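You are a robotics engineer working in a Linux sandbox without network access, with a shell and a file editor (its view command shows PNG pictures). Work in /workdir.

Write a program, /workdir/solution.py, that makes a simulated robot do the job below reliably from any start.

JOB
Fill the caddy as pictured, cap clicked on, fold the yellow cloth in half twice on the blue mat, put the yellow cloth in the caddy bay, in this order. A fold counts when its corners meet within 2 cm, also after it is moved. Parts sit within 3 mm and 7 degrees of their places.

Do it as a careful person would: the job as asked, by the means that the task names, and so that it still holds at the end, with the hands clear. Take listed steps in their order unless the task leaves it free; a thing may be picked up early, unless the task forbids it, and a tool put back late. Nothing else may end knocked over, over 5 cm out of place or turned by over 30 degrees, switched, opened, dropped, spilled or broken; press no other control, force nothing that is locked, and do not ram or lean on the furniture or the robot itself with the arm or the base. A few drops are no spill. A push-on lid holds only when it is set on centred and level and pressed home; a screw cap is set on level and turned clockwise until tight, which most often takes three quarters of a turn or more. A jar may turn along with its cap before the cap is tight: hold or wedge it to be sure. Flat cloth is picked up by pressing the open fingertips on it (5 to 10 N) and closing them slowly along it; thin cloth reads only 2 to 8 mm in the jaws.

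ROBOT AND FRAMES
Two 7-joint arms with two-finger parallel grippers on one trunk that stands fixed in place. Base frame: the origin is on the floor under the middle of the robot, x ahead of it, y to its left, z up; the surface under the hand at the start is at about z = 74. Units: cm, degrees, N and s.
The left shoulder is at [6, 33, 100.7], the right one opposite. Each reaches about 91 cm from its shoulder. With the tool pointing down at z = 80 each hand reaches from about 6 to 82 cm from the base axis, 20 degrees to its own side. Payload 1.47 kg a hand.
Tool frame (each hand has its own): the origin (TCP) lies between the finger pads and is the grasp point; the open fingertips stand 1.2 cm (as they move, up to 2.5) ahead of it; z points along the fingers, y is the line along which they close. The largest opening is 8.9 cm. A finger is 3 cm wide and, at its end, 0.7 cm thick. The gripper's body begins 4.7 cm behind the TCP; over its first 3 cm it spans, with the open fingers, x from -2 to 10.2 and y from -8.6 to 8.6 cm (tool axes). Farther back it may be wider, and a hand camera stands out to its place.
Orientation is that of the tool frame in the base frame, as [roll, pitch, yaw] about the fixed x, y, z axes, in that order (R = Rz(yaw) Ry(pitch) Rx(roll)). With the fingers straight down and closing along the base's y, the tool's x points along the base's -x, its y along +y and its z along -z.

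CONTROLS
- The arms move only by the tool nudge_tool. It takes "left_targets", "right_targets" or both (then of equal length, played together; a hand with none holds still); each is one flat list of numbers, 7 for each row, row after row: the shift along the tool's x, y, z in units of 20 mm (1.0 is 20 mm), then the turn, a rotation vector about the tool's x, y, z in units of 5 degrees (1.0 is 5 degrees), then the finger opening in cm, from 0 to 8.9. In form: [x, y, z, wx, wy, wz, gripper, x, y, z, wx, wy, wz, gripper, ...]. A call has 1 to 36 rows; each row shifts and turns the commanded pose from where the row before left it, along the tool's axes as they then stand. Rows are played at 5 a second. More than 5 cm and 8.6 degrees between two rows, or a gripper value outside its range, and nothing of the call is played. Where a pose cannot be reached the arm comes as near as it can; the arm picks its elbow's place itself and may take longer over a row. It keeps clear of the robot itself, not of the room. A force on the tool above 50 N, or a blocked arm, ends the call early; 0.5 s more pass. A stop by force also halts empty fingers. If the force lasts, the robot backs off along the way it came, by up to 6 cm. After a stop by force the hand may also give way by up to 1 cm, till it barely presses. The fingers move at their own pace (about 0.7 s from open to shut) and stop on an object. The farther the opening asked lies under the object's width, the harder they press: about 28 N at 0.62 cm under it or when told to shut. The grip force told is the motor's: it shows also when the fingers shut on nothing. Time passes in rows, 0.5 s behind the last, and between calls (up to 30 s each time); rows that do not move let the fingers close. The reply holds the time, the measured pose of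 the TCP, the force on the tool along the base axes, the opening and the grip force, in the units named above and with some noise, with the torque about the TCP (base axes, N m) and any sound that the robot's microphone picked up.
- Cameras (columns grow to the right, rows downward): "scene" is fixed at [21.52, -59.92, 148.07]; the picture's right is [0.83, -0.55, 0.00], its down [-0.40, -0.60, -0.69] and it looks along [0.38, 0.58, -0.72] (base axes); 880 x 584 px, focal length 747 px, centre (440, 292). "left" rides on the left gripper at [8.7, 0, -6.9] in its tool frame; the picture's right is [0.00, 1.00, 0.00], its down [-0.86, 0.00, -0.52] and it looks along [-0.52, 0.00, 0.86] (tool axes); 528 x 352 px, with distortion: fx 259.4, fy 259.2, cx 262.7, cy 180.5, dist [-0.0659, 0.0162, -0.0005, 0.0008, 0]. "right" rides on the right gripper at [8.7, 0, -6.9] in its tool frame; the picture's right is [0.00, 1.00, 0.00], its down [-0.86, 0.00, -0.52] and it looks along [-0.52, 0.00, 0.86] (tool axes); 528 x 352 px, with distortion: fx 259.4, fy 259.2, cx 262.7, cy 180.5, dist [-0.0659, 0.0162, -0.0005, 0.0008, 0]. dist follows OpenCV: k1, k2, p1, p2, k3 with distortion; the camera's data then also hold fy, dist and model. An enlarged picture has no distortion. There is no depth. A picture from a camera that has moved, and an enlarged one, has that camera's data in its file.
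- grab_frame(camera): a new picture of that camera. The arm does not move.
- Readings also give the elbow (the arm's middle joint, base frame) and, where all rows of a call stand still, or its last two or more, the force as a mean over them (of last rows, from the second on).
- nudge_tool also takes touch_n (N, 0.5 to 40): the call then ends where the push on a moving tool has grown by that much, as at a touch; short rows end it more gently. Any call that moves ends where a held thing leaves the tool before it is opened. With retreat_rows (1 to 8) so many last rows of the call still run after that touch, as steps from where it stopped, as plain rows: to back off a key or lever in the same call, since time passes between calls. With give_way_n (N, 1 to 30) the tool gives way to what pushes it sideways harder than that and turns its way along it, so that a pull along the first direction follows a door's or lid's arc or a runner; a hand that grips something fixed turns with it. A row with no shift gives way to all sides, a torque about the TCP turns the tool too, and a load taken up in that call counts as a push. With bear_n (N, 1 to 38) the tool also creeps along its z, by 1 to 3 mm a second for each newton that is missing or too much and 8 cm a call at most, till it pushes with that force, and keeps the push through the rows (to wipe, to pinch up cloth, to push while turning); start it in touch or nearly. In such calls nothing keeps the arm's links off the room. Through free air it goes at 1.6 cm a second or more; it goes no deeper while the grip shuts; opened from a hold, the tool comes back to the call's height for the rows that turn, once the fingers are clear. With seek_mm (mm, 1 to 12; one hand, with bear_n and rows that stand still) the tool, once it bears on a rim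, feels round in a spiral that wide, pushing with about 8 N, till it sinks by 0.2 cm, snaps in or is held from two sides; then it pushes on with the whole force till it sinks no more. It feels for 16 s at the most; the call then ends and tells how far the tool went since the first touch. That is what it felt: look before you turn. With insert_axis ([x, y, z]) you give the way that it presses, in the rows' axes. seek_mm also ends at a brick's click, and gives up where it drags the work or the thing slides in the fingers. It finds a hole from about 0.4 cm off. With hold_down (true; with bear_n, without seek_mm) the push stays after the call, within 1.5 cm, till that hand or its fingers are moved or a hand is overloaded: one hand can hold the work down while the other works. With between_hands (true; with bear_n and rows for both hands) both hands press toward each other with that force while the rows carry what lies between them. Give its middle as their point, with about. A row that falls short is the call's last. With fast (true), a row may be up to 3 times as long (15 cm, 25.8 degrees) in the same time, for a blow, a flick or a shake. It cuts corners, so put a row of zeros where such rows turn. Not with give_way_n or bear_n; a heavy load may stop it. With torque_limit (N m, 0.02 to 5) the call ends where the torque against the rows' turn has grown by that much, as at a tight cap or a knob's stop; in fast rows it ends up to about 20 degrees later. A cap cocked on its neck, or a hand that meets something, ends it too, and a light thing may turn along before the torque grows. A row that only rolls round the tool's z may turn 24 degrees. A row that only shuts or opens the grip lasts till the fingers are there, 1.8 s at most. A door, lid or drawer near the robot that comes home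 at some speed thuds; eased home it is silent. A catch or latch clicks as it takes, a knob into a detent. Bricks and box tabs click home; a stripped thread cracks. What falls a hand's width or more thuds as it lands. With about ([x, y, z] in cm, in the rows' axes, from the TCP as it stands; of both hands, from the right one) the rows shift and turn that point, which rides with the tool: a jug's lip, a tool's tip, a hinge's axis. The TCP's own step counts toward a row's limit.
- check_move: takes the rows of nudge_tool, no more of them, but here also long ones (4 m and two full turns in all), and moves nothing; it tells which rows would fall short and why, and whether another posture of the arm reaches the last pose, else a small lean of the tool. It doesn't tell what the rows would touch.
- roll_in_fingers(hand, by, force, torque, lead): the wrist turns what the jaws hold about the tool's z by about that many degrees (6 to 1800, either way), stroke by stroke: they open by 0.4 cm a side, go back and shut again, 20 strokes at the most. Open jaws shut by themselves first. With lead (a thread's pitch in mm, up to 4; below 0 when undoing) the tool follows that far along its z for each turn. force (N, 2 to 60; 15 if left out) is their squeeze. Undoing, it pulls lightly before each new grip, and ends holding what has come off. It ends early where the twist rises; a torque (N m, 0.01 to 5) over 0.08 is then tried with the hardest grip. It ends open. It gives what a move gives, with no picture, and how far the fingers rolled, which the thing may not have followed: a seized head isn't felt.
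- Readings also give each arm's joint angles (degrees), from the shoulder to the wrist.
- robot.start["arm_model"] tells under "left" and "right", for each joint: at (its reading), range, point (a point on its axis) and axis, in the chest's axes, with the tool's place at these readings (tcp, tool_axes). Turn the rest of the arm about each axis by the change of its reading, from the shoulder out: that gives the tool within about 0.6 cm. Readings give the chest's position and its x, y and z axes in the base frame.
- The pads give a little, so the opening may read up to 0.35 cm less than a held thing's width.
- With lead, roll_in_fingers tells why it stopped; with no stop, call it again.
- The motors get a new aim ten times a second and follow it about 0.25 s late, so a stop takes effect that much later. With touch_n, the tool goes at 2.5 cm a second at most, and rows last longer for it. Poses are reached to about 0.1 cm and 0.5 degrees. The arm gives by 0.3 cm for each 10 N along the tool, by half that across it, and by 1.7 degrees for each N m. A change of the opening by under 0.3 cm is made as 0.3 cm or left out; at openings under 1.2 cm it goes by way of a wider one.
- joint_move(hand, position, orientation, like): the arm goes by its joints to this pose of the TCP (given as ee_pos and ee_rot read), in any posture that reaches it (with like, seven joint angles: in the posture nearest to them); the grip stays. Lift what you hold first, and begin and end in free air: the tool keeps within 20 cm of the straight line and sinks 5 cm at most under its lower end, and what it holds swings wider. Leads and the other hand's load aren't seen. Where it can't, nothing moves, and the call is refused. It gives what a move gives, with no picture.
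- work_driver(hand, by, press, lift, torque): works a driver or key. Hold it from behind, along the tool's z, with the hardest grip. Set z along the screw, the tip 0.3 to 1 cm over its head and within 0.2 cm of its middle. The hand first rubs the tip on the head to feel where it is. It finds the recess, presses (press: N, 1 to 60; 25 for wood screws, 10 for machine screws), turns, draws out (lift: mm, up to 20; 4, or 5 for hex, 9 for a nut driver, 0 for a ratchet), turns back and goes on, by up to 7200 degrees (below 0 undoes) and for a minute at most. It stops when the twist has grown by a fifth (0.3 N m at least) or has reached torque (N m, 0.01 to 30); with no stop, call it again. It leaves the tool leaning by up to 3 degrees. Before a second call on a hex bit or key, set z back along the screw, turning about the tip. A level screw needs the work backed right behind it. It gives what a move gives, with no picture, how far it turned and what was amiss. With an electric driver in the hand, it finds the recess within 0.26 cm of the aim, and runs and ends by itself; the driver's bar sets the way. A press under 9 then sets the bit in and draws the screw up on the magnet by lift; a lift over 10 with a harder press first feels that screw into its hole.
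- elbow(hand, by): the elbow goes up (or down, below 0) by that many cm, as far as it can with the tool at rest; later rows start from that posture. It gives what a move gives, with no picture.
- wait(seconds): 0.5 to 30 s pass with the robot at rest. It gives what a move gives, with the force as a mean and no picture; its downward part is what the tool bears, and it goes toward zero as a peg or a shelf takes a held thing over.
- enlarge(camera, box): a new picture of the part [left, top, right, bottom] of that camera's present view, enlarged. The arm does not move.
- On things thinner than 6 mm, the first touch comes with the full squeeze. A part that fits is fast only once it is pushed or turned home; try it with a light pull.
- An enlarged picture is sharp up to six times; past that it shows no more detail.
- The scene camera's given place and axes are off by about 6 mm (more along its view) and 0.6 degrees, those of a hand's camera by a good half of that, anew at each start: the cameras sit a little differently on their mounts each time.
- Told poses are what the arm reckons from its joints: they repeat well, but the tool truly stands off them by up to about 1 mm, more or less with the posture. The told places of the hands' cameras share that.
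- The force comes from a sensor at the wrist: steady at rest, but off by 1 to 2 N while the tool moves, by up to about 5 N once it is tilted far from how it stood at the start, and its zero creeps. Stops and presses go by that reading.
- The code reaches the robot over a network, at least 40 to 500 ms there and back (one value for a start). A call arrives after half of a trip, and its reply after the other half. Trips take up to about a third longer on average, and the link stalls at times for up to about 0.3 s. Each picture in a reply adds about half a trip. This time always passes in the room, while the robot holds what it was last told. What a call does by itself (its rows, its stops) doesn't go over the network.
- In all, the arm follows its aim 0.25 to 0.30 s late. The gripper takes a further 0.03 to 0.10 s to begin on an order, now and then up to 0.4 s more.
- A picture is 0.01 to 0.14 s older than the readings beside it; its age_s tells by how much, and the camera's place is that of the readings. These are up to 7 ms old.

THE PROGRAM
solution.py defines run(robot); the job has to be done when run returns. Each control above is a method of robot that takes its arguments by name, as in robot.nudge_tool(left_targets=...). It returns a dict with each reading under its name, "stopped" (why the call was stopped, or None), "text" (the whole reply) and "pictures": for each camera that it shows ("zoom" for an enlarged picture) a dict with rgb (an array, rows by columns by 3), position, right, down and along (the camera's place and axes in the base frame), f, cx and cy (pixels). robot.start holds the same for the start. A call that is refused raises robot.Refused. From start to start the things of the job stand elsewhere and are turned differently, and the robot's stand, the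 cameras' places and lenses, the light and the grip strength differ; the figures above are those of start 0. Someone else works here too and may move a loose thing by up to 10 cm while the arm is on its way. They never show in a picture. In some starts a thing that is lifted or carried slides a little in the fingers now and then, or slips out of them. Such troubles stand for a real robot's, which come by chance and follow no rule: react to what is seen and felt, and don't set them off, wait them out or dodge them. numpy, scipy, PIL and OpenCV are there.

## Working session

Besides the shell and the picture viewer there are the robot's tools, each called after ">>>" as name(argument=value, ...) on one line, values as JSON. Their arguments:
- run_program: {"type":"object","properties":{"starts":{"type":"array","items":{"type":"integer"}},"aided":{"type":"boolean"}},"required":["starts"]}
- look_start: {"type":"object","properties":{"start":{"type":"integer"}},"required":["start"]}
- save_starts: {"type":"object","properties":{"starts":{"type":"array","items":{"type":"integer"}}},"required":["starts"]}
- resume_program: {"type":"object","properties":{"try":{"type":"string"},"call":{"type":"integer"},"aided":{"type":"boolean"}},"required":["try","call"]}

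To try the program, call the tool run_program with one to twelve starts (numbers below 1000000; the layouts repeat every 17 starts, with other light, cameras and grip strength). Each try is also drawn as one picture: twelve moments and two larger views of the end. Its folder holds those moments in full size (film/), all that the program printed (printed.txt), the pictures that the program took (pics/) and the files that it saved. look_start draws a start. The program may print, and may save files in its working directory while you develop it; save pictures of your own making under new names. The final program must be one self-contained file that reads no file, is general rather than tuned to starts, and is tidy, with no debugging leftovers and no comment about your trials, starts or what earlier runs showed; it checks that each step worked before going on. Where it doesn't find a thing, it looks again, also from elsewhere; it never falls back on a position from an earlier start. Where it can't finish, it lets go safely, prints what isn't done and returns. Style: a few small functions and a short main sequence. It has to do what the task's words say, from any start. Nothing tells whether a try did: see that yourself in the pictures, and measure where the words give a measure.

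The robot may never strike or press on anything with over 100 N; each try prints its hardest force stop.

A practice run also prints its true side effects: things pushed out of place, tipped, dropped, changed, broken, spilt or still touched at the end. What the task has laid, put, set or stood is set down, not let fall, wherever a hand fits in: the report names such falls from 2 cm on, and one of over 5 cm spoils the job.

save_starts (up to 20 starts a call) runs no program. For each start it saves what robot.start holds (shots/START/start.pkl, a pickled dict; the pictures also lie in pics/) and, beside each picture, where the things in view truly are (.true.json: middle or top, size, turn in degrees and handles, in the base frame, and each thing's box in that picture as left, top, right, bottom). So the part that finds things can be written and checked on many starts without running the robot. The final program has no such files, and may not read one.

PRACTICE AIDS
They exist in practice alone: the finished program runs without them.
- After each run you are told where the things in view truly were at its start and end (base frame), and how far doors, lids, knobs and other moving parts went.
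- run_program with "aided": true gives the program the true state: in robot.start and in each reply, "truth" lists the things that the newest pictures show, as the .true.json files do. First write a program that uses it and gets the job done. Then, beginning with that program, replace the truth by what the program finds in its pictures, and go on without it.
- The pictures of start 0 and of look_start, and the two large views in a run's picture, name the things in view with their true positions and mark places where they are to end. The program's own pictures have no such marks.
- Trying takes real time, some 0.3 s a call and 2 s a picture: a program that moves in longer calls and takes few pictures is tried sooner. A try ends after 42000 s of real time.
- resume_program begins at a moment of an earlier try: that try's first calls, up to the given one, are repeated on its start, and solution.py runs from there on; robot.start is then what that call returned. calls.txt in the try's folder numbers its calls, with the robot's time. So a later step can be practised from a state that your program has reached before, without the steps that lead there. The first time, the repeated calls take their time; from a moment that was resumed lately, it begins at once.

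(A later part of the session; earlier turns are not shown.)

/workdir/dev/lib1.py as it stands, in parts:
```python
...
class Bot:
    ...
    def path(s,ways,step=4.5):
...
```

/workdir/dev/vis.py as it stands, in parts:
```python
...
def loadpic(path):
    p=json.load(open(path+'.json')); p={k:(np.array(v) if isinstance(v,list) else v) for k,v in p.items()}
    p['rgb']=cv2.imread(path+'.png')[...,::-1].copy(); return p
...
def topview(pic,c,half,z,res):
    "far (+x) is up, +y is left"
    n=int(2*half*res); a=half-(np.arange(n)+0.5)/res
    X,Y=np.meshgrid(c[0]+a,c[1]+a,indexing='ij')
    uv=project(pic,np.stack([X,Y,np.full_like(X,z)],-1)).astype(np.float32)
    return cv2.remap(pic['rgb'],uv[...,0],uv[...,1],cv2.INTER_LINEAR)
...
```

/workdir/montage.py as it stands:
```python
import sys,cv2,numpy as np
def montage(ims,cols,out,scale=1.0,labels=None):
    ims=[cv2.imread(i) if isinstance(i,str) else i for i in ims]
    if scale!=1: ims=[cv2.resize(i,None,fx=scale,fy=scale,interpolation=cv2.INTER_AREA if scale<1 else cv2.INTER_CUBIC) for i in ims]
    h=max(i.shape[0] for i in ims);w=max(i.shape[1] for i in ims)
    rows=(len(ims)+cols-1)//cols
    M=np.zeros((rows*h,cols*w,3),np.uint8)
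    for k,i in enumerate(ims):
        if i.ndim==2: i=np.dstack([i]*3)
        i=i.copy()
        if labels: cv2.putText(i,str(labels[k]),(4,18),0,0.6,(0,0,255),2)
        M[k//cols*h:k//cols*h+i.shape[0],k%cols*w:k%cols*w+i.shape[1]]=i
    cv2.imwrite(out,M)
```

>>> run_program(starts=[101,102,103,104,105,106,107,108,109,110,111,112])

```text
start 101: the program ran to its end; ended at 551 s after 230 calls; force stops 0; side effects: none; picture: runs/056_start101/film.png
truly, at the start (base frame, cm): white caddy middle [67.2, -6.1, 75.4], turned -1.0 degrees; screen spray middle [49.5, -29.3, 79.3], turned -112.0 degrees; dust brush middle [43.5, -14.9, 78.4], turned -113.0 degrees; swab tube middle [49.6, -15.7, 78.0], turned 63.0 degrees; cleaning putty pot middle [47.7, -4.4, 76.1], turned -67.0 degrees; spray cap middle [64.8, -27.1, 75.4], turned 135.0 degrees; yellow cloth middle [61.5, 50.0, 75.7], its own corners [[63.6, 56.7, 74.1], [58.1, 50.5, 74.1], [56.8, 38.8, 74.3], [72.3, 53.2, 74.1]], 26% lying open; blue mat top [60.2, 18.5, 74.1], turned -90.0 degrees; caddy bay top [67.1, -9.6, 74.5], turned -1.0 degrees
truly, at the end (base frame, cm): white caddy middle [67.2, -6.2, 75.4], turned -1.0 degrees; screen spray middle [60.3, 3.5, 79.9], turned -123.0 degrees; dust brush middle [64.8, 3.4, 79.0], turned -172.0 degrees; swab tube middle [68.7, 3.3, 78.6], turned 83.0 degrees; cleaning putty pot middle [73.9, 3.3, 76.7], turned -46.0 degrees; spray cap middle [60.3, 3.5, 84.2], turned 165.0 degrees; yellow cloth middle [66.7, -9.5, 74.8], its own corners [[59.2, -15.9, 74.6], [59.4, -15.9, 75.0], [59.4, -15.2, 75.4], [59.6, -16.1, 74.5]], 26% lying open; blue mat top [60.2, 18.5, 74.1], turned -90.0 degrees; caddy bay top [67.2, -9.6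, 74.5], turned -1.0 degrees; marker pen middle [24.0, 68.6, 86.9], turned 5.0 degrees; white charging lead middle [52.6, -36.5, 74.2]; wide white plug middle [64.0, -33.8, 74.4], turned -90.0 degrees; black charging lead middle [52.6, -47.5, 74.2]; slim white plug middle [64.0, -39.2, 74.4], turned -90.0 degrees; desk fan vanes middle [21.4, 85.0, 112.5], turned to 0.0 degrees (shut 0.0, open 180.0); wide black plug middle [64.0, -44.8, 74.4], turned -90.0 degrees
truly, parts that move: desk fan speed dial turns from 0 (shut) to 120 (open) degrees: 0 at the start, 0 to 0 on the way, 0 at the end; desk fan vanes turns from 0 (shut) to 180 (open) degrees: 0 at the start, 0 to 0 on the way, 0 at the end

start 102: the program ran to its end; ended at 1777 s after 805 calls; force stops 0; side effects: none; picture: runs/056_start102/film.png
truly, at the start (base frame, cm): white caddy middle [55.7, -9.9, 75.4], turned 7.0 degrees; screen spray middle [49.9, -32.0, 79.3], turned -61.0 degrees; dust brush middle [41.4, -20.9, 78.4], turned -99.0 degrees; swab tube middle [66.6, -30.2, 78.0], turned 61.0 degrees; cleaning putty pot middle [38.6, -13.2, 76.1], turned -60.0 degrees; spray cap middle [43.7, -30.2, 75.4], turned -171.0 degrees; yellow cloth middle [59.8, 38.2, 75.8], its own corners [[63.3, 43.2, 74.1], [55.2, 40.1, 74.1], [53.0, 28.9, 74.2], [70.9, 39.2, 74.1]], 27% lying open; blue mat top [55.2, 13.5, 74.1], turned -90.0 degrees; caddy bay top [56.1, -13.3, 74.5], turned 7.0 degrees; white charging lead middle [47.6, -41.5, 74.2]; wide white plug middle [59.0, -38.8, 74.4], turned -90.0 degrees; slim white plug middle [59.0, -44.2, 74.4], turned -90.0 degrees; blue cased phone middle [73.2, -40.1, 78.9], turned -90.0 degrees
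truly, at the end (base frame, cm): white caddy middle [55.5, -9.8, 75.4], turned 8.0 degrees; screen spray middle [47.1, -1.3, 79.8], turned -58.0 degrees; dust brush middle [51.6, -0.7, 79.0], turned -139.0 degrees; swab tube middle [55.5, -0.2, 78.6], turned 92.0 degrees; cleaning putty pot middle [60.7, 0.5, 76.6], turned -60.0 degrees; spray cap middle [47.1, -1.3, 84.2], turned -155.0 degrees; yellow cloth middle [55.1, -13.2, 75.1], its own corners [[48.9, -20.4, 74.8], [49.3, -20.7, 75.5], [48.9, -20.3, 75.7], [50.5, -20.4, 74.7]], 26% lying open; blue mat top [55.2, 13.5, 74.1], turned -90.0 degrees; caddy bay top [56.0, -13.3, 74.5], turned 8.0 degrees; marker pen middle [19.0, 63.6, 86.9], turned 5.0 degrees; white charging lead middle [47.6, -41.5, 74.2]; wide white plug middle [59.0, -38.8, 74.4], turned -90.0 degrees; desk fan speed dial middle [15.8, 77.2, 90.7], turned to 0.0 degrees (shut 0.0, open 120.0); black charging lead middle [47.6, -52.5, 74.2]; desk fan middle [17.1, 84.1, 105.9], turned -10.0 degrees; blue cased phone middle [73.2, -40.1, 78.9], turned -90.0 degrees
truly, parts that move: desk fan speed dial turns from 0 (shut) to 120 (open) degrees: 0 at the start, 0 to 0 on the way, 0 at the end

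start 103: the program ran to its end; ended at 534 s after 254 calls; force stops 0; side effects: none; picture: runs/056_start103/film.png
truly, at the start (base frame, cm): white caddy middle [51.6, -12.5, 75.4], turned 175.0 degrees; screen spray middle [48.1, -30.9, 79.3], turned -137.0 degrees; dust brush middle [34.2, -30.2, 78.4], turned -90.0 degrees; swab tube middle [36.2, -22.2, 78.0], turned -93.0 degrees; cleaning putty pot middle [36.7, -15.0, 76.1], turned -91.0 degrees; spray cap middle [58.2, -30.9, 75.4], turned 18.0 degrees; yellow cloth middle [50.4, 28.5, 75.8], its own corners [[53.9, 35.2, 74.5], [46.8, 30.5, 74.1], [43.9, 16.6, 74.2], [61.3, 29.5, 74.2]], 27% lying open; blue mat top [50.2, 8.5, 74.1], turned -90.0 degrees; caddy bay top [51.8, -9.0, 74.6], turned 175.0 degrees
truly, at the end (base frame, cm): white caddy middle [51.6, -12.4, 75.4], turned 175.0 degrees; screen spray middle [57.8, -22.6, 79.7], turned -153.0 degrees; dust brush middle [53.3, -22.2, 78.8], turned -130.0 degrees; swab tube middle [49.4, -22.0, 78.4], turned -101.0 degrees; cleaning putty pot middle [44.2, -21.5, 76.5], turned -81.0 degrees; yellow cloth middle [51.1, -8.8, 74.9], its own corners [[43.4, -14.9, 74.8], [43.6, -14.9, 75.0], [43.7, -14.0, 75.5], [42.6, -14.4, 74.6]], 27% lying open; blue mat top [50.2, 8.5, 74.1], turned -90.0 degrees; caddy bay top [51.8, -8.9, 74.6], turned 175.0 degrees; marker pen middle [14.0, 58.6, 86.9], turned 5.0 degrees; white charging lead middle [42.6, -46.5, 74.2]; wide white plug middle [54.0, -43.8, 74.4], turned -90.0 degrees; desk fan middle [12.1, 79.1, 105.9], turned -10.0 degrees; slim white plug middle [54.0, -49.2, 74.4], turned -90.0 degrees; wide black plug middle [54.0, -54.8, 74.4], turned -90.0 degrees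; black charging lead middle [42.6, -57.5, 74.2]

start 104: the program ran to its end; ended at 676 s after 266 calls; force stops 0; side effects: none; picture: runs/056_start104/film.png
truly, at the start (base frame, cm): white caddy middle [71.5, -26.7, 75.3], turned 90.0 degrees; screen spray middle [50.6, -35.0, 79.3], turned 127.0 degrees; dust brush middle [51.7, -14.4, 78.4], turned -119.0 degrees; swab tube middle [51.9, -19.1, 78.0], turned 110.0 degrees; cleaning putty pot middle [46.2, -15.1, 76.1], turned -90.0 degrees; spray cap middle [52.1, -25.4, 75.4], turned -150.0 degrees; yellow cloth middle [62.4, 31.7, 75.7], its own corners [[65.4, 38.8, 74.5], [58.8, 32.9, 74.1], [58.2, 20.0, 74.2], [72.8, 32.6, 74.1]], 25% lying open; blue mat top [60.2, 8.5, 74.1], turned -90.0 degrees; caddy bay top [75.0, -26.7, 74.4], turned 90.0 degrees; marker pen middle [24.0, 58.6, 86.9], turned 5.0 degrees
truly, at the end (base frame, cm): white caddy middle [71.4, -24.2, 75.3], turned 83.0 degrees; screen spray middle [61.0, -30.1, 79.7], turned 161.0 degrees; dust brush middle [61.5, -25.6, 78.8], turned -89.0 degrees; swab tube middle [62.1, -21.8, 78.4], turned 104.0 degrees; cleaning putty pot middle [62.8, -16.5, 76.5], turned -66.0 degrees; spray cap middle [61.0, -30.1, 84.0], turned -179.0 degrees; yellow cloth middle [75.7, -23.6, 74.9], its own corners [[70.1, -15.7, 74.5], [70.2, -15.7, 74.7], [70.7, -15.7, 74.9], [69.8, -17.2, 74.5]], 26% lying open; blue mat top [60.2, 8.5, 74.1], turned -90.0 degrees; caddy bay top [74.9, -24.6, 74.4], turned 83.0 degrees; marker pen middle [24.0, 58.6, 86.9], turned 5.0 degrees; desk fan speed dial middle [20.8, 72.2, 90.7], turned to 0.0 degrees (shut 0.0, open 120.0); desk fan middle [22.1, 79.1, 105.9], turned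 -10.0 degrees; white charging lead middle [52.6, -46.5, 74.2]; wide white plug middle [64.0, -43.8, 74.4], turned -90.0 degrees
truly, parts that move: desk fan speed dial turns from 0 (shut) to 120 (open) degrees: 0 at the start, 0 to 0 on the way, 0 at the end

start 105: the program ran to its end; ended at 463 s after 229 calls; force stops 0; side effects: none; picture: runs/056_start105/film.png
truly, at the start (base frame, cm): white caddy middle [47.9, -19.4, 75.3], turned -88.0 degrees; screen spray middle [35.5, -35.0, 79.3], turned -30.0 degrees; dust brush middle [31.2, -22.0, 78.4], turned -90.0 degrees; swab tube middle [29.4, -14.8, 78.0], turned -55.0 degrees; cleaning putty pot middle [28.9, -27.8, 76.1], turned -117.0 degrees; spray cap middle [43.3, -35.9, 75.4], turned 68.0 degrees; yellow cloth middle [48.3, 37.9, 75.4], its own corners [[53.7, 42.8, 74.1], [44.8, 40.5, 74.1], [37.4, 30.2, 74.2], [58.9, 34.9, 74.1]], 29% lying open; blue mat top [45.2, 13.5, 74.1], turned -90.0 degrees; caddy bay top [44.4, -19.5, 74.4], turned -88.0 degrees; wide white plug middle [49.0, -38.8, 74.4], turned -90.0 degrees; caddy leaflet middle [74.9, 12.5, 87.3], turned -91.0 degrees; white charging lead middle [37.6, -41.5, 74.2]; blue cased phone middle [63.2, -40.1, 78.9], turned -90.0 degrees; slim white plug middle [49.0, -44.2, 74.4], turned -90.0 degrees; wide black plug middle [49.0, -49.8, 74.4], turned -90.0 degrees
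truly, at the end (base frame, cm): white caddy middle [47.9, -19.4, 75.3], turned -88.0 degrees; screen spray middle [57.3, -11.9, 79.7], turned 10.0 degrees; spray cap middle [57.3, -11.9, 84.0], turned 99.0 degrees; yellow cloth middle [43.2, -19.5, 74.8], its own corners [[36.8, -26.9, 74.5], [37.1, -26.6, 74.9], [36.8, -26.2, 75.3], [37.5, -26.6, 74.5]], 27% lying open; blue mat top [45.2, 13.5, 74.1], turned -90.0 degrees; caddy bay top [44.4, -19.5, 74.4], turned -88.0 degrees; wide white plug middle [49.0, -38.8, 74.4], turned -90.0 degrees; white charging lead middle [37.6, -41.5, 74.2]; marker pen middle [9.0, 63.6, 86.9], turned 5.0 degrees; slim white plug middle [49.0, -44.2, 74.4], turned -90.0 degrees; blue cased phone middle [63.2, -40.1, 78.9], turned -90.0 degrees; wide black plug middle [49.0, -49.8, 74.4], turned -90.0 degrees; black charging lead middle [37.6, -52.5, 74.2]; slim black plug middle [49.0, -55.2, 74.4], turned -90.0 degrees; desk fan speed dial middle [5.8, 77.2, 90.7], turned to 0.0 degrees (shut 0.0, open 120.0)
truly, parts that move: desk fan speed dial turns from 0 (shut) to 120 (open) degrees: 0 at the start, 0 to 0 on the way, 0 at the end

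start 106: the program ran to its end; ended at 528 s after 223 calls; force stops 0; side effects: none; picture: runs/056_start106/film.png
truly, at the start (base frame, cm): white caddy middle [64.4, -28.7, 75.3], turned 97.0 degrees; screen spray middle [45.0, -40.2, 79.3], turned -88.0 degrees; dust brush middle [42.9, -20.1, 78.4], turned -89.0 degrees; swab tube middle [44.6, -28.2, 78.0], turned 89.0 degrees; cleaning putty pot middle [62.3, -13.5, 76.2], turned 93.0 degrees; spray cap middle [45.1, -33.6, 75.4], turned -102.0 degrees; yellow cloth middle [60.0, 38.2, 75.6], its own corners [[63.1, 44.7, 74.1], [56.6, 39.7, 74.1], [56.0, 26.6, 74.2], [71.2, 41.2, 74.1]], 27% lying open; blue mat top [60.2, 8.5, 74.1], turned -90.0 degrees; caddy bay top [67.9, -28.3, 74.4], turned 97.0 degrees
truly, at the end (base frame, cm): white caddy middle [64.3, -28.8, 75.3], turned 97.0 degrees; screen spray middle [55.7, -37.0, 79.7], turned -27.0 degrees; dust brush middle [55.1, -32.6, 78.8], turned -49.0 degrees; swab tube middle [54.6, -28.6, 78.4], turned 89.0 degrees; cleaning putty pot middle [54.1, -23.4, 76.5], turned 82.0 degrees; spray cap middle [55.7, -37.0, 84.0], turned -122.0 degrees; yellow cloth middle [67.9, -28.0, 74.8], its own corners [[60.7, -21.2, 74.7], [60.4, -22.1, 74.9], [61.2, -22.1, 75.3], [60.8, -20.8, 74.5]], 26% lying open; blue mat top [60.2, 8.5, 74.1], turned -90.0 degrees; caddy bay top [67.8, -28.4, 74.4], turned 97.0 degrees; marker pen middle [24.0, 58.6, 86.9], turned 5.0 degrees; desk fan middle [22.1, 79.1, 105.9], turned -10.0 degrees; ink pad middle [5.0, 63.6, 86.8], turned 0.0 degrees; white charging lead middle [52.6, -46.5, 74.2]; wide white plug middle [64.0, -43.8, 74.4], turned -90.0 degrees; slim white plug middle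 [64.0, -49.2, 74.4], turned -90.0 degrees

start 107: the program ran to its end; ended at 507 s after 226 calls; force stops 0; side effects: none; picture: runs/056_start107/film.png
truly, at the start (base frame, cm): white caddy middle [64.8, -13.2, 75.3], turned -93.0 degrees; screen spray middle [43.5, -29.3, 79.3], turned 145.0 degrees; dust brush middle [46.2, -22.3, 78.4], turned -58.0 degrees; swab tube middle [50.4, -27.8, 78.0], turned -115.0 degrees; cleaning putty pot middle [44.9, -10.1, 76.1], turned -86.0 degrees; spray cap middle [44.2, -16.3, 75.4], turned 38.0 degrees; yellow cloth middle [63.7, 51.4, 75.7], its own corners [[68.3, 56.6, 74.4], [60.3, 53.7, 74.1], [55.5, 42.0, 74.6], [74.6, 50.2, 74.1]], 27% lying open; blue mat top [60.2, 18.5, 74.1], turned -90.0 degrees; caddy bay top [61.3, -13.0, 74.4], turned -93.0 degrees; white charging lead middle [52.6, -36.5, 74.2]; wide white plug middle [64.0, -33.8, 74.4], turned -90.0 degrees; slim white plug middle [64.0, -39.2, 74.4], turned -90.0 degrees; black charging lead middle [52.6, -47.5, 74.2]
truly, at the end (base frame, cm): white caddy middle [64.9, -12.8, 75.3], turned -93.0 degrees; screen spray middle [74.9, -6.2, 79.7], turned 173.0 degrees; dust brush middle [74.6, -10.6, 78.8], turned -28.0 degrees; swab tube middle [74.4, -14.6, 78.4], turned -85.0 degrees; cleaning putty pot middle [74.1, -19.8, 76.5], turned 174.0 degrees; spray cap middle [74.9, -6.2, 84.0], turned 36.0 degrees; yellow cloth middle [59.9, -12.9, 74.8], its own corners [[52.0, -19.2, 74.8], [52.8, -19.1, 75.0], [53.0, -18.5, 75.1], [52.1, -19.2, 74.5]], 26% lying open; blue mat top [60.2, 18.5, 74.1], turned -90.0 degrees; caddy bay top [61.4, -12.6, 74.4], turned -93.0 degrees; marker pen middle [24.0, 68.6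, 86.9], turned 5.0 degrees; white charging lead middle [52.6, -36.5, 74.2]; wide white plug middle [64.0, -33.8, 74.4], turned -90.0 degrees; black charging lead middle [52.6, -47.5, 74.2]; slim white plug middle [64.0, -39.2, 74.4], turned -90.0 degrees; desk fan speed dial middle [20.9, 82.2, 90.7], turned to 0.0 degrees (shut 0.0, open 120.0); desk fan vanes middle [21.4, 85.0, 112.5], turned to 0.0 degrees (shut 0.0, open 180.0)
truly, parts that move: desk fan speed dial turns from 0 (shut) to 120 (open) degrees: 0 at the start, 0 to 0 on the way, 0 at the end; desk fan vanes turns from 0 (shut) to 180 (open) degrees: 0 at the start, 0 to 0 on the way, 0 at the end

start 108: the program ran to its end; ended at 1733 s after 753 calls; force stops 0; side effects: cc caddy on the floor; cc bottle on the floor; cc cap on the floor; cc brush on the floor; cc pot on the floor; cc swabs on the floor; picture: runs/056_start108/film.png
truly, at the start (base frame, cm): white caddy middle [66.6, -19.5, 75.4], turned -169.0 degrees; screen spray middle [61.3, -39.1, 79.3], turned 94.0 degrees; dust brush middle [51.4, -25.6, 78.4], turned -75.0 degrees; swab tube middle [43.9, -28.2, 78.0], turned -127.0 degrees; cleaning putty pot middle [46.3, -18.1, 76.1], turned -99.0 degrees; spray cap middle [54.3, -40.4, 75.4], turned -72.0 degrees; yellow cloth middle [56.4, 31.2, 75.6], its own corners [[56.1, 37.7, 74.4], [53.2, 29.9, 74.1], [57.8, 18.9, 74.7], [65.1, 39.0, 74.1]], 26% lying open; blue mat top [60.2, 8.5, 74.1], turned -90.0 degrees; caddy bay top [65.9, -16.1, 74.5], turned -169.0 degrees; purple charging lead middle [52.6, -68.5, 74.2]; black charging lead middle [52.6, -57.5, 74.2]; wide purple plug middle [64.0, -65.8, 74.4], turned -90.0 degrees; slim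 purple plug middle [64.1, -71.2, 74.4], turned -90.0 degrees; slim black plug middle [64.0, -60.2, 74.4], turned -90.0 degrees; white charging lead middle [52.6, -46.5, 74.2]; wide black plug middle [64.0, -54.8, 74.4], turned -90.0 degrees
truly, at the end (base frame, cm): white caddy middle [30.4, -12.4, 5.7], turned 63.0 degrees; yellow cloth middle [59.0, 11.7, 74.6], its own corners [[46.4, -3.1, 74.2], [66.8, -0.6, 75.8], [63.1, 26.1, 74.4], [45.7, 25.9, 74.8]], 77% lying open; blue mat top [60.2, 8.5, 74.1], turned -90.0 degrees; desk fan middle [22.1, 79.1, 105.9], turned -10.0 degrees; white charging lead middle [52.6, -46.5, 74.2]; wide white plug middle [64.0, -43.8, 74.4], turned -90.0 degrees
Not done: folding the cloth twice and laying it in the bay (the cloth could not be spread)

start 109: the program ran to its end; ended at 719 s after 293 calls; force stops 0; side effects: none; picture: runs/056_start109/film.png
truly, at the start (base frame, cm): white caddy middle [57.5, -23.6, 75.3], turned 90.0 degrees; screen spray middle [67.4, -9.0, 79.3], turned 37.0 degrees; dust brush middle [39.4, -22.4, 78.4], turned -72.0 degrees; swab tube middle [38.8, -27.5, 78.0], turned -95.0 degrees; cleaning putty pot middle [38.6, -12.6, 76.1], turned -159.0 degrees; spray cap middle [40.1, -34.3, 75.4], turned -26.0 degrees; yellow cloth middle [59.1, 39.0, 75.7], its own corners [[60.0, 46.1, 74.2], [54.9, 39.1, 74.1], [58.1, 26.1, 74.2], [68.3, 43.5, 74.1]], 26% lying open; blue mat top [55.2, 13.5, 74.1], turned -90.0 degrees; caddy bay top [61.0, -23.6, 74.4], turned 90.0 degrees; white charging lead middle [47.6, -41.5, 74.2]; wide white plug middle [59.0, -38.8, 74.4], turned -90.0 degrees; slim white plug middle [59.0, -44.2, 74.4], turned -90.0 degrees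; blue cased phone middle [73.2, -40.1, 78.9], turned -90.0 degrees; black charging lead middle [47.6, -52.5, 74.2]
truly, at the end (base frame, cm): white caddy middle [57.5, -23.6, 75.3], turned 90.0 degrees; screen spray middle [48.0, -30.8, 79.7], turned 38.0 degrees; dust brush middle [47.9, -26.2, 78.8], turned 128.0 degrees; swab tube middle [48.0, -22.4, 78.4], turned -76.0 degrees; cleaning putty pot middle [47.9, -17.1, 76.5], turned -160.0 degrees; spray cap middle [48.0, -30.8, 84.0], turned -108.0 degrees; yellow cloth middle [61.5, -22.4, 74.9], its own corners [[54.7, -16.2, 74.6], [54.4, -16.3, 74.7], [55.0, -16.0, 74.9], [54.9, -16.7, 74.5]], 26% lying open; blue mat top [55.2, 13.5, 74.1], turned -90.0 degrees; caddy bay top [61.0, -23.6, 74.4], turned 90.0 degrees; marker pen middle [19.0, 63.6, 86.9], turned 5.0 degrees; white charging lead middle [47.3, -41.7, 74.2]; wide white plug middle [58.4, -38.8, 74.4], turned -90.0 degrees; desk fan speed dial middle [15.8, 77.2, 90.7], turned to 0.0 degrees (shut 0.0, open 120.0); desk fan vanes middle [16.3, 80.0, 112.5], turned to 0.0 degrees (shut 0.0, open 180.0); slim white plug middle [59.0, -44.2, 74.4], turned -90.0 degrees; black charging lead middle [47.6, -52.5, 74.2]
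truly, parts that move: desk fan speed dial turns from 0 (shut) to 120 (open) degrees: 0 at the start, 0 to 0 on the way, 0 at the end; desk fan vanes turns from 0 (shut) to 180 (open) degrees: 0 at the start, 0 to 0 on the way, 0 at the end

start 110: the program ran to its end; ended at 1626 s after 722 calls; force stops 0; side effects: none; picture: runs/056_start110/film.png
truly, at the start (base frame, cm): white caddy middle [74.5, -17.4, 75.4], turned -172.0 degrees; screen spray middle [60.0, -42.5, 79.3], turned 134.0 degrees; dust brush middle [56.6, -29.3, 78.4], turned -128.0 degrees; swab tube middle [53.4, -40.6, 78.0], turned -23.0 degrees; cleaning putty pot middle [58.9, -19.3, 76.1], turned -179.0 degrees; spray cap middle [83.0, -37.7, 75.4], turned 76.0 degrees; yellow cloth middle [74.4, 23.8, 75.7], its own corners [[79.6, 29.6, 74.7], [70.9, 26.5, 74.1], [64.3, 13.8, 74.2], [85.1, 21.1, 74.2]], 29% lying open; blue mat top [70.2, 3.5, 74.1], turned -90.0 degrees; caddy bay top [74.0, -13.9, 74.6], turned -172.0 degrees; white charging lead middle [62.6, -51.5, 74.2]; wide white plug middle [74.0, -48.8, 74.4], turned -90.0 degrees; slim white plug middle [74.0, -54.2, 74.4], turned -90.0 degrees
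truly, at the end (base frame, cm): white caddy middle [74.5, -17.4, 75.4], turned -172.0 degrees; screen spray middle [83.0, -26.0, 79.8], turned 124.0 degrees; dust brush middle [78.5, -26.6, 78.9], turned -147.0 degrees; swab tube middle [74.7, -27.1, 78.4], turned -2.0 degrees; cleaning putty pot middle [69.4, -27.9, 76.5], turned -149.0 degrees; spray cap middle [83.0, -26.0, 84.1], turned 105.0 degrees; yellow cloth middle [72.9, -14.0, 75.0], its own corners [[66.7, -21.3, 75.3], [68.1, -20.4, 75.6], [67.2, -20.6, 76.3], [65.7, -21.0, 74.6]], 26% lying open; blue mat top [70.2, 3.5, 74.1], turned -90.0 degrees; caddy bay top [74.0, -13.9, 74.6], turned -172.0 degrees; desk fan middle [32.1, 74.1, 105.9], turned -10.0 degrees

start 111: the program ran to its end; ended at 486 s after 237 calls; force stops 0; side effects: none; picture: runs/056_start111/film.png
truly, at the start (base frame, cm): white caddy middle [53.7, -9.4, 75.4], turned 176.0 degrees; screen spray middle [39.8, -29.0, 79.3], turned 63.0 degrees; dust brush middle [37.0, -15.8, 78.4], turned -107.0 degrees; swab tube middle [35.9, -22.1, 78.0], turned -57.0 degrees; cleaning putty pot middle [35.2, -10.5, 76.1], turned -87.0 degrees; spray cap middle [55.8, -30.6, 75.4], turned 45.0 degrees; yellow cloth middle [47.3, 41.6, 75.9], its own corners [[52.0, 47.0, 74.1], [44.3, 44.3, 74.1], [40.1, 30.7, 75.1], [58.0, 41.9, 74.1]], 25% lying open; blue mat top [50.2, 13.5, 74.1], turned -90.0 degrees; caddy bay top [53.9, -5.9, 74.6], turned 176.0 degrees
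truly, at the end (base frame, cm): white caddy middle [53.7, -9.5, 75.4], turned 176.0 degrees; screen spray middle [60.2, -19.6, 79.7], turned 34.0 degrees; dust brush middle [55.6, -19.3, 78.8], turned -168.0 degrees; swab tube middle [51.8, -19.0, 78.4], turned -117.0 degrees; cleaning putty pot middle [46.5, -18.6, 76.5], turned -107.0 degrees; yellow cloth middle [53.5, -5.9, 75.0], its own corners [[46.1, -12.2, 74.6], [46.3, -11.8, 74.8], [46.1, -11.2, 75.0], [47.7, -12.3, 74.6]], 26% lying open; blue mat top [50.2, 13.5, 74.1], turned -90.0 degrees; caddy bay top [53.9, -6.0, 74.6], turned 176.0 degrees; marker pen middle [14.0, 63.6, 86.9], turned 5.0 degrees; white charging lead middle [42.6, -41.5, 74.2]; wide white plug middle [54.0, -38.8, 74.4], turned -90.0 degrees; slim white plug middle [54.0, -44.2, 74.4], turned -90.0 degrees; blue cased phone middle [68.2, -40.1, 78.9], turned -90.0 degrees; wide black plug middle [54.0, -49.8, 74.4], turned -90.0 degrees; black charging lead middle [42.6, -52.5, 74.2]; desk fan middle [12.1, 84.1, 105.9], turned -10.0 degrees

start 112: the program ran to its end; ended at 641 s after 282 calls; force stops 0; side effects: none; picture: runs/056_start112/film.png
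truly, at the start (base frame, cm): white caddy middle [59.7, -13.3, 75.3], turned -90.0 degrees; screen spray middle [46.5, -29.5, 79.3], turned 103.0 degrees; dust brush middle [40.1, -18.7, 78.4], turned -79.0 degrees; swab tube middle [42.2, -23.1, 78.0], turned 81.0 degrees; cleaning putty pot middle [40.8, -11.4, 76.1], turned -3.0 degrees; spray cap middle [39.2, -4.8, 75.4], turned 154.0 degrees; yellow cloth middle [53.9, 44.8, 75.7], its own corners [[57.9, 49.8, 74.1], [50.7, 47.3, 74.1], [44.6, 37.2, 74.2], [65.9, 43.9, 74.1]], 28% lying open; blue mat top [55.2, 18.5, 74.1], turned -90.0 degrees; caddy bay top [56.2, -13.3, 74.4], turned -90.0 degrees; white charging lead middle [47.6, -36.5, 74.2]
truly, at the end (base frame, cm): white caddy middle [59.8, -13.4, 75.3], turned -90.0 degrees; screen spray middle [69.4, -6.3, 79.7], turned 143.0 degrees; dust brush middle [69.4, -10.8, 78.8], turned -49.0 degrees; swab tube middle [69.4, -14.7, 78.4], turned 71.0 degrees; cleaning putty pot middle [69.4, -20.0, 76.5], turned -23.0 degrees; spray cap middle [69.4, -6.3, 84.0], turned 6.0 degrees; yellow cloth middle [55.4, -13.4, 74.8], its own corners [[48.6, -20.3, 74.5], [48.7, -20.0, 74.9], [48.6, -19.3, 75.2], [50.0, -20.1, 74.6]], 26% lying open; blue mat top [55.2, 18.5, 74.1], turned -90.0 degrees; caddy bay top [56.3, -13.4, 74.4], turned -90.0 degrees; white charging lead middle [47.6, -36.5, 74.2]; wide white plug middle [59.0, -33.8, 74.4], turned -90.0 degrees; slim white plug middle [59.0, -39.2, 74.4], turned -90.0 degrees; black charging lead middle [47.6, -47.5, 74.2]; blue cased phone middle [73.2, -35.1, 78.9], turned -90.0 degrees
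```

```bash
cd /workdir; head -c 1500 runs/056_start108/calls.txt; echo; ls runs/056_start108/pics | wc -l; ls runs/056_start108/pics | tail -4; for s in 101 102 103 104 105 106 107 108 109 110 111 112; do echo $s $(ls -l --time-style=+%H:%M runs/056_start$s/film.png | awk '{print $6}') zooms $(ls runs/056_start$s/pics | grep -c 'zoom.png'); done
```

```text
1 3.4 s joint_move
2 6.7 s joint_move
3 8.3 s nudge_tool
4 8.5 s grab_frame
5 10.0 s nudge_tool
6 10.2 s grab_frame
7 13.4 s nudge_tool
8 13.6 s grab_frame
9 15.9 s nudge_tool
10 16.1 s grab_frame
11 19.4 s nudge_tool
12 19.6 s grab_frame
13 23.0 s nudge_tool
14 23.1 s grab_frame
15 36.7 s nudge_tool
16 36.9 s grab_frame
17 39.0 s nudge_tool
18 39.1 s grab_frame
19 42.6 s nudge_tool
20 42.8 s grab_frame
21 46.3 s nudge_tool
22 46.5 s grab_frame
23 49.5 s nudge_tool
24 51.4 s nudge_tool
25 52.7 s nudge_tool
26 56.4 s nudge_tool
27 56.5 s grab_frame
28 58.0 s nudge_tool
29 60.5 s nudge_tool
30 62.9 s nudge_tool
31 65.0 s nudge_tool
32 65.2 s grab_frame
33 68.4 s nudge_tool
34 68.5 s grab_frame
35 72.0 s nudge_tool
36 72.2 s grab_frame
37 75.5 s nudge_tool
38 75.7 s grab_frame
39 79.8 s nudge_tool
40 82.6 s nudge_tool
41 84.1 s nudge_tool
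42 87.8 s nudge_tool
43 87.9 s grab_frame
44 89.5 s nudge_tool
45 91.9 s nudge_tool
46 94.4 s nudge_tool
47 96.6 s nudge_tool
48 96.8 s grab_frame
49 100.1 s nudge_tool
50 100.3 s grab_frame
51 103.7 s nudge_tool
52 103.8 s grab_frame
53 107.2 s nudge_tool
54 107.4 s grab_frame
55 112.1 s nudge_tool
56 114.1 s nudge_tool
57 115.6 s nudge_tool
58 119.0 s nudge_tool
59 121.1 s nudge_tool
60 123.2 s joint_move
61 126.2 s nudge_tool
62 126.4 s grab_frame
63 131.4 s nudge_tool
64 131.6 s grab_frame
65 134.8 s nudge_tool
66 135.0 s grab_frame
67 140.0 s nudge_tool
68 140.1 s grab_frame
69 144.8 s nudge_tool
70 144.9 s grab_frame
71 149.5 s nudge_tool
200
799_right.json
799_right.png
801_right.json
801_right.png
101 00:00 zooms 2
102 00:00 zooms 4
103 00:00 zooms 2
104 00:00 zooms 2
105 00:00 zooms 2
106 00:00 zooms 2
107 00:00 zooms 2
108 00:00 zooms 0
109 00:00 zooms 2
110 00:00 zooms 4
111 00:00 zooms 2
112 00:00 zooms 2
```

View /workdir/runs/056_start108/film.png

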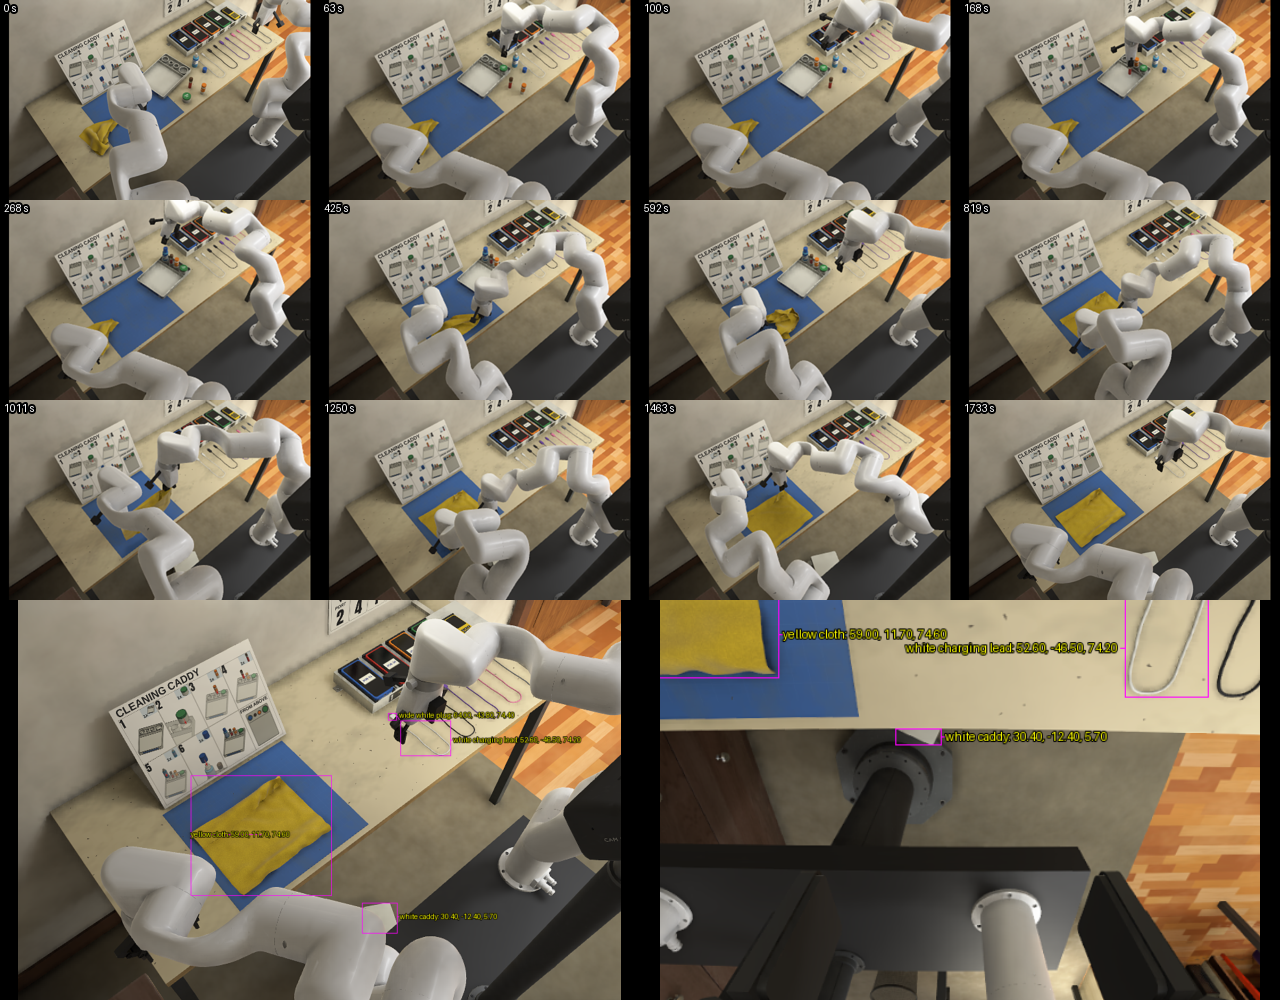

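```bash
cd /workdir && cat dev/vis.py | head -40; ls runs/056_start108/pics | grep png | tr '\n' ' '; cat runs/056_start108/pics/799_right.json | head -c 600; tail -3 runs/056_start108/calls.txt; cut -d' ' -f4- runs/056_start108/calls.txt | sort | uniq -c
```

```text
import cv2, numpy as np, pickle, json
def loadpic(path):
    p=json.load(open(path+'.json')); p={k:(np.array(v) if isinstance(v,list) else v) for k,v in p.items()}
    p['rgb']=cv2.imread(path+'.png')[...,::-1].copy(); return p
def project(pic,P):
    P=np.asarray(P,float); d=P-pic['position']
    z=d@pic['along']; x=d@pic['right']/z; y=d@pic['down']/z
    if 'dist' in pic:
        k1,k2,p1,p2,k3=pic['dist']; r2=x*x+y*y; g=1+k1*r2+k2*r2*r2+k3*r2**3
        x,y=x*g+2*p1*x*y+p2*(r2+2*x*x), y*g+p1*(r2+2*y*y)+2*p2*x*y
    return np.stack([pic['cx']+pic['f']*x,pic['cy']+pic.get('fy',pic['f'])*y],-1)
def topview(pic,c,half,z,res):
    "far (+x) is up, +y is left"
    n=int(2*half*res); a=half-(np.arange(n)+0.5)/res
    X,Y=np.meshgrid(c[0]+a,c[1]+a,indexing='ij')
    uv=project(pic,np.stack([X,Y,np.full_like(X,z)],-1)).astype(np.float32)
    return cv2.remap(pic['rgb'],uv[...,0],uv[...,1],cv2.INTER_LINEAR)
def truth(i):
    T={}
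    for c in ['scene','left','right']:
        for t in json.load(open(f'/workdir/shots/{i}/pics/000_{c}.true.json'))['things']: T[t['name']]=t
    return T
000_left.png 000_right.png 000_scene.png 005_right.png 007_right.png 010_right.png 012_right.png 015_right.png 017_right.png 020_right.png 022_right.png 025_right.png 027_right.png 034_right.png 040_right.png 043_right.png 045_right.png 048_right.png 055_right.png 061_right.png 064_right.png 066_right.png 069_right.png 079_right.png 082_right.png 084_right.png 087_right.png 089_right.png 092_right.png 094_right.png 097_right.png 099_right.png 105_right.png 111_right.png 114_right.png 116_right.png 118_right.png 121_right.png 123_right.png 125_right.png 128_right.png 134_right.png 139_right.png 142_right.png 144_right.png 146_right.png 152_right.png 160_right.png 163_left.png 172_right.png 192_right.png 194_right.png 211_right.png 213_right.png 226_right.png 228_right.png 245_right.png 247_right.png 264_right.png 266_right.png 279_right.png 292_right.png 294_right.png 307_right.png 321_right.png 323_right.png 339_right.png 341_right.png 358_right.png 374_right.png 391_right.png 407_right.png 424_right.png 440_right.png 457_right.png 472_right.png 489_right.png 505_right.png 521_right.png 537_right.png 554_right.png 569_right.png 586_right.png 601_right.png 618_right.png 634_right.png 636_right.png 652_right.png 668_right.png 684_right.png 700_right.png 716_right.png 732_right.png 734_right.png 750_right.png 766_right.png 781_right.png 783_right.png 799_right.png 801_right.png {"position": [55.08, 11.91, 120.02], "right": [0.0005, -1.0, -0.0007], "down": [-0.9626, -0.0007, 0.2711], "along": [-0.2711, 0.0006, -0.9626], "f": 259.4, "cx": 262.7, "cy": 180.5, "fy": 259.2, "dist": [-0.0659, 0.0162, -0.0005, 0.0008, 0], "model":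 "radial", "age_s": 0.021}751 1728.0 s nudge_tool
752 1731.3 s nudge_tool
753 1732.8 s joint_move
     34 check_move
     97 grab_frame
     21 joint_move
    601 nudge_tool
```

```bash
cd /workdir && cat > dev/story.py <<'E'
import sys,glob,re; sys.path.insert(0,'/workdir'); sys.path.insert(0,'/workdir/dev')
from vis import *
from montage import montage
# story.py run:start:first:last ... : top views of the hand pictures
ims=[];lab=[];px=170;half=26;R=px/half/2
for a in sys.argv[1:]:
    run,s,first,last=a.split(':'); d=f'/workdir/runs/{run}_start{s}'
    fs=[f for f in sorted(glob.glob(d+'/pics/*.png')) if f.endswith(('left.png','right.png'))]; n=[int(f.split('/')[-1].split('_')[0]) for f in fs]
    for i,f in enumerate(fs):
        if not int(first)<=n[i]<=int(last) or i+1<len(n) and n[i+1]-n[i]<=2: continue
        p=loadpic(f[:-4]); r=p['along']-0.2*p['down']; c=p['position']+r*(74-p['position'][2])/r[2]
        ims.append(topview(p,c,half,74.2,R)[:px,:px,::-1].copy()); lab.append(f'{s}.{n[i]}')
montage(ims,8,'/workdir/tmp/m.png',1,lab)
E
python3 dev/story.py 056:108:160:999
```

```text
(no output)
```

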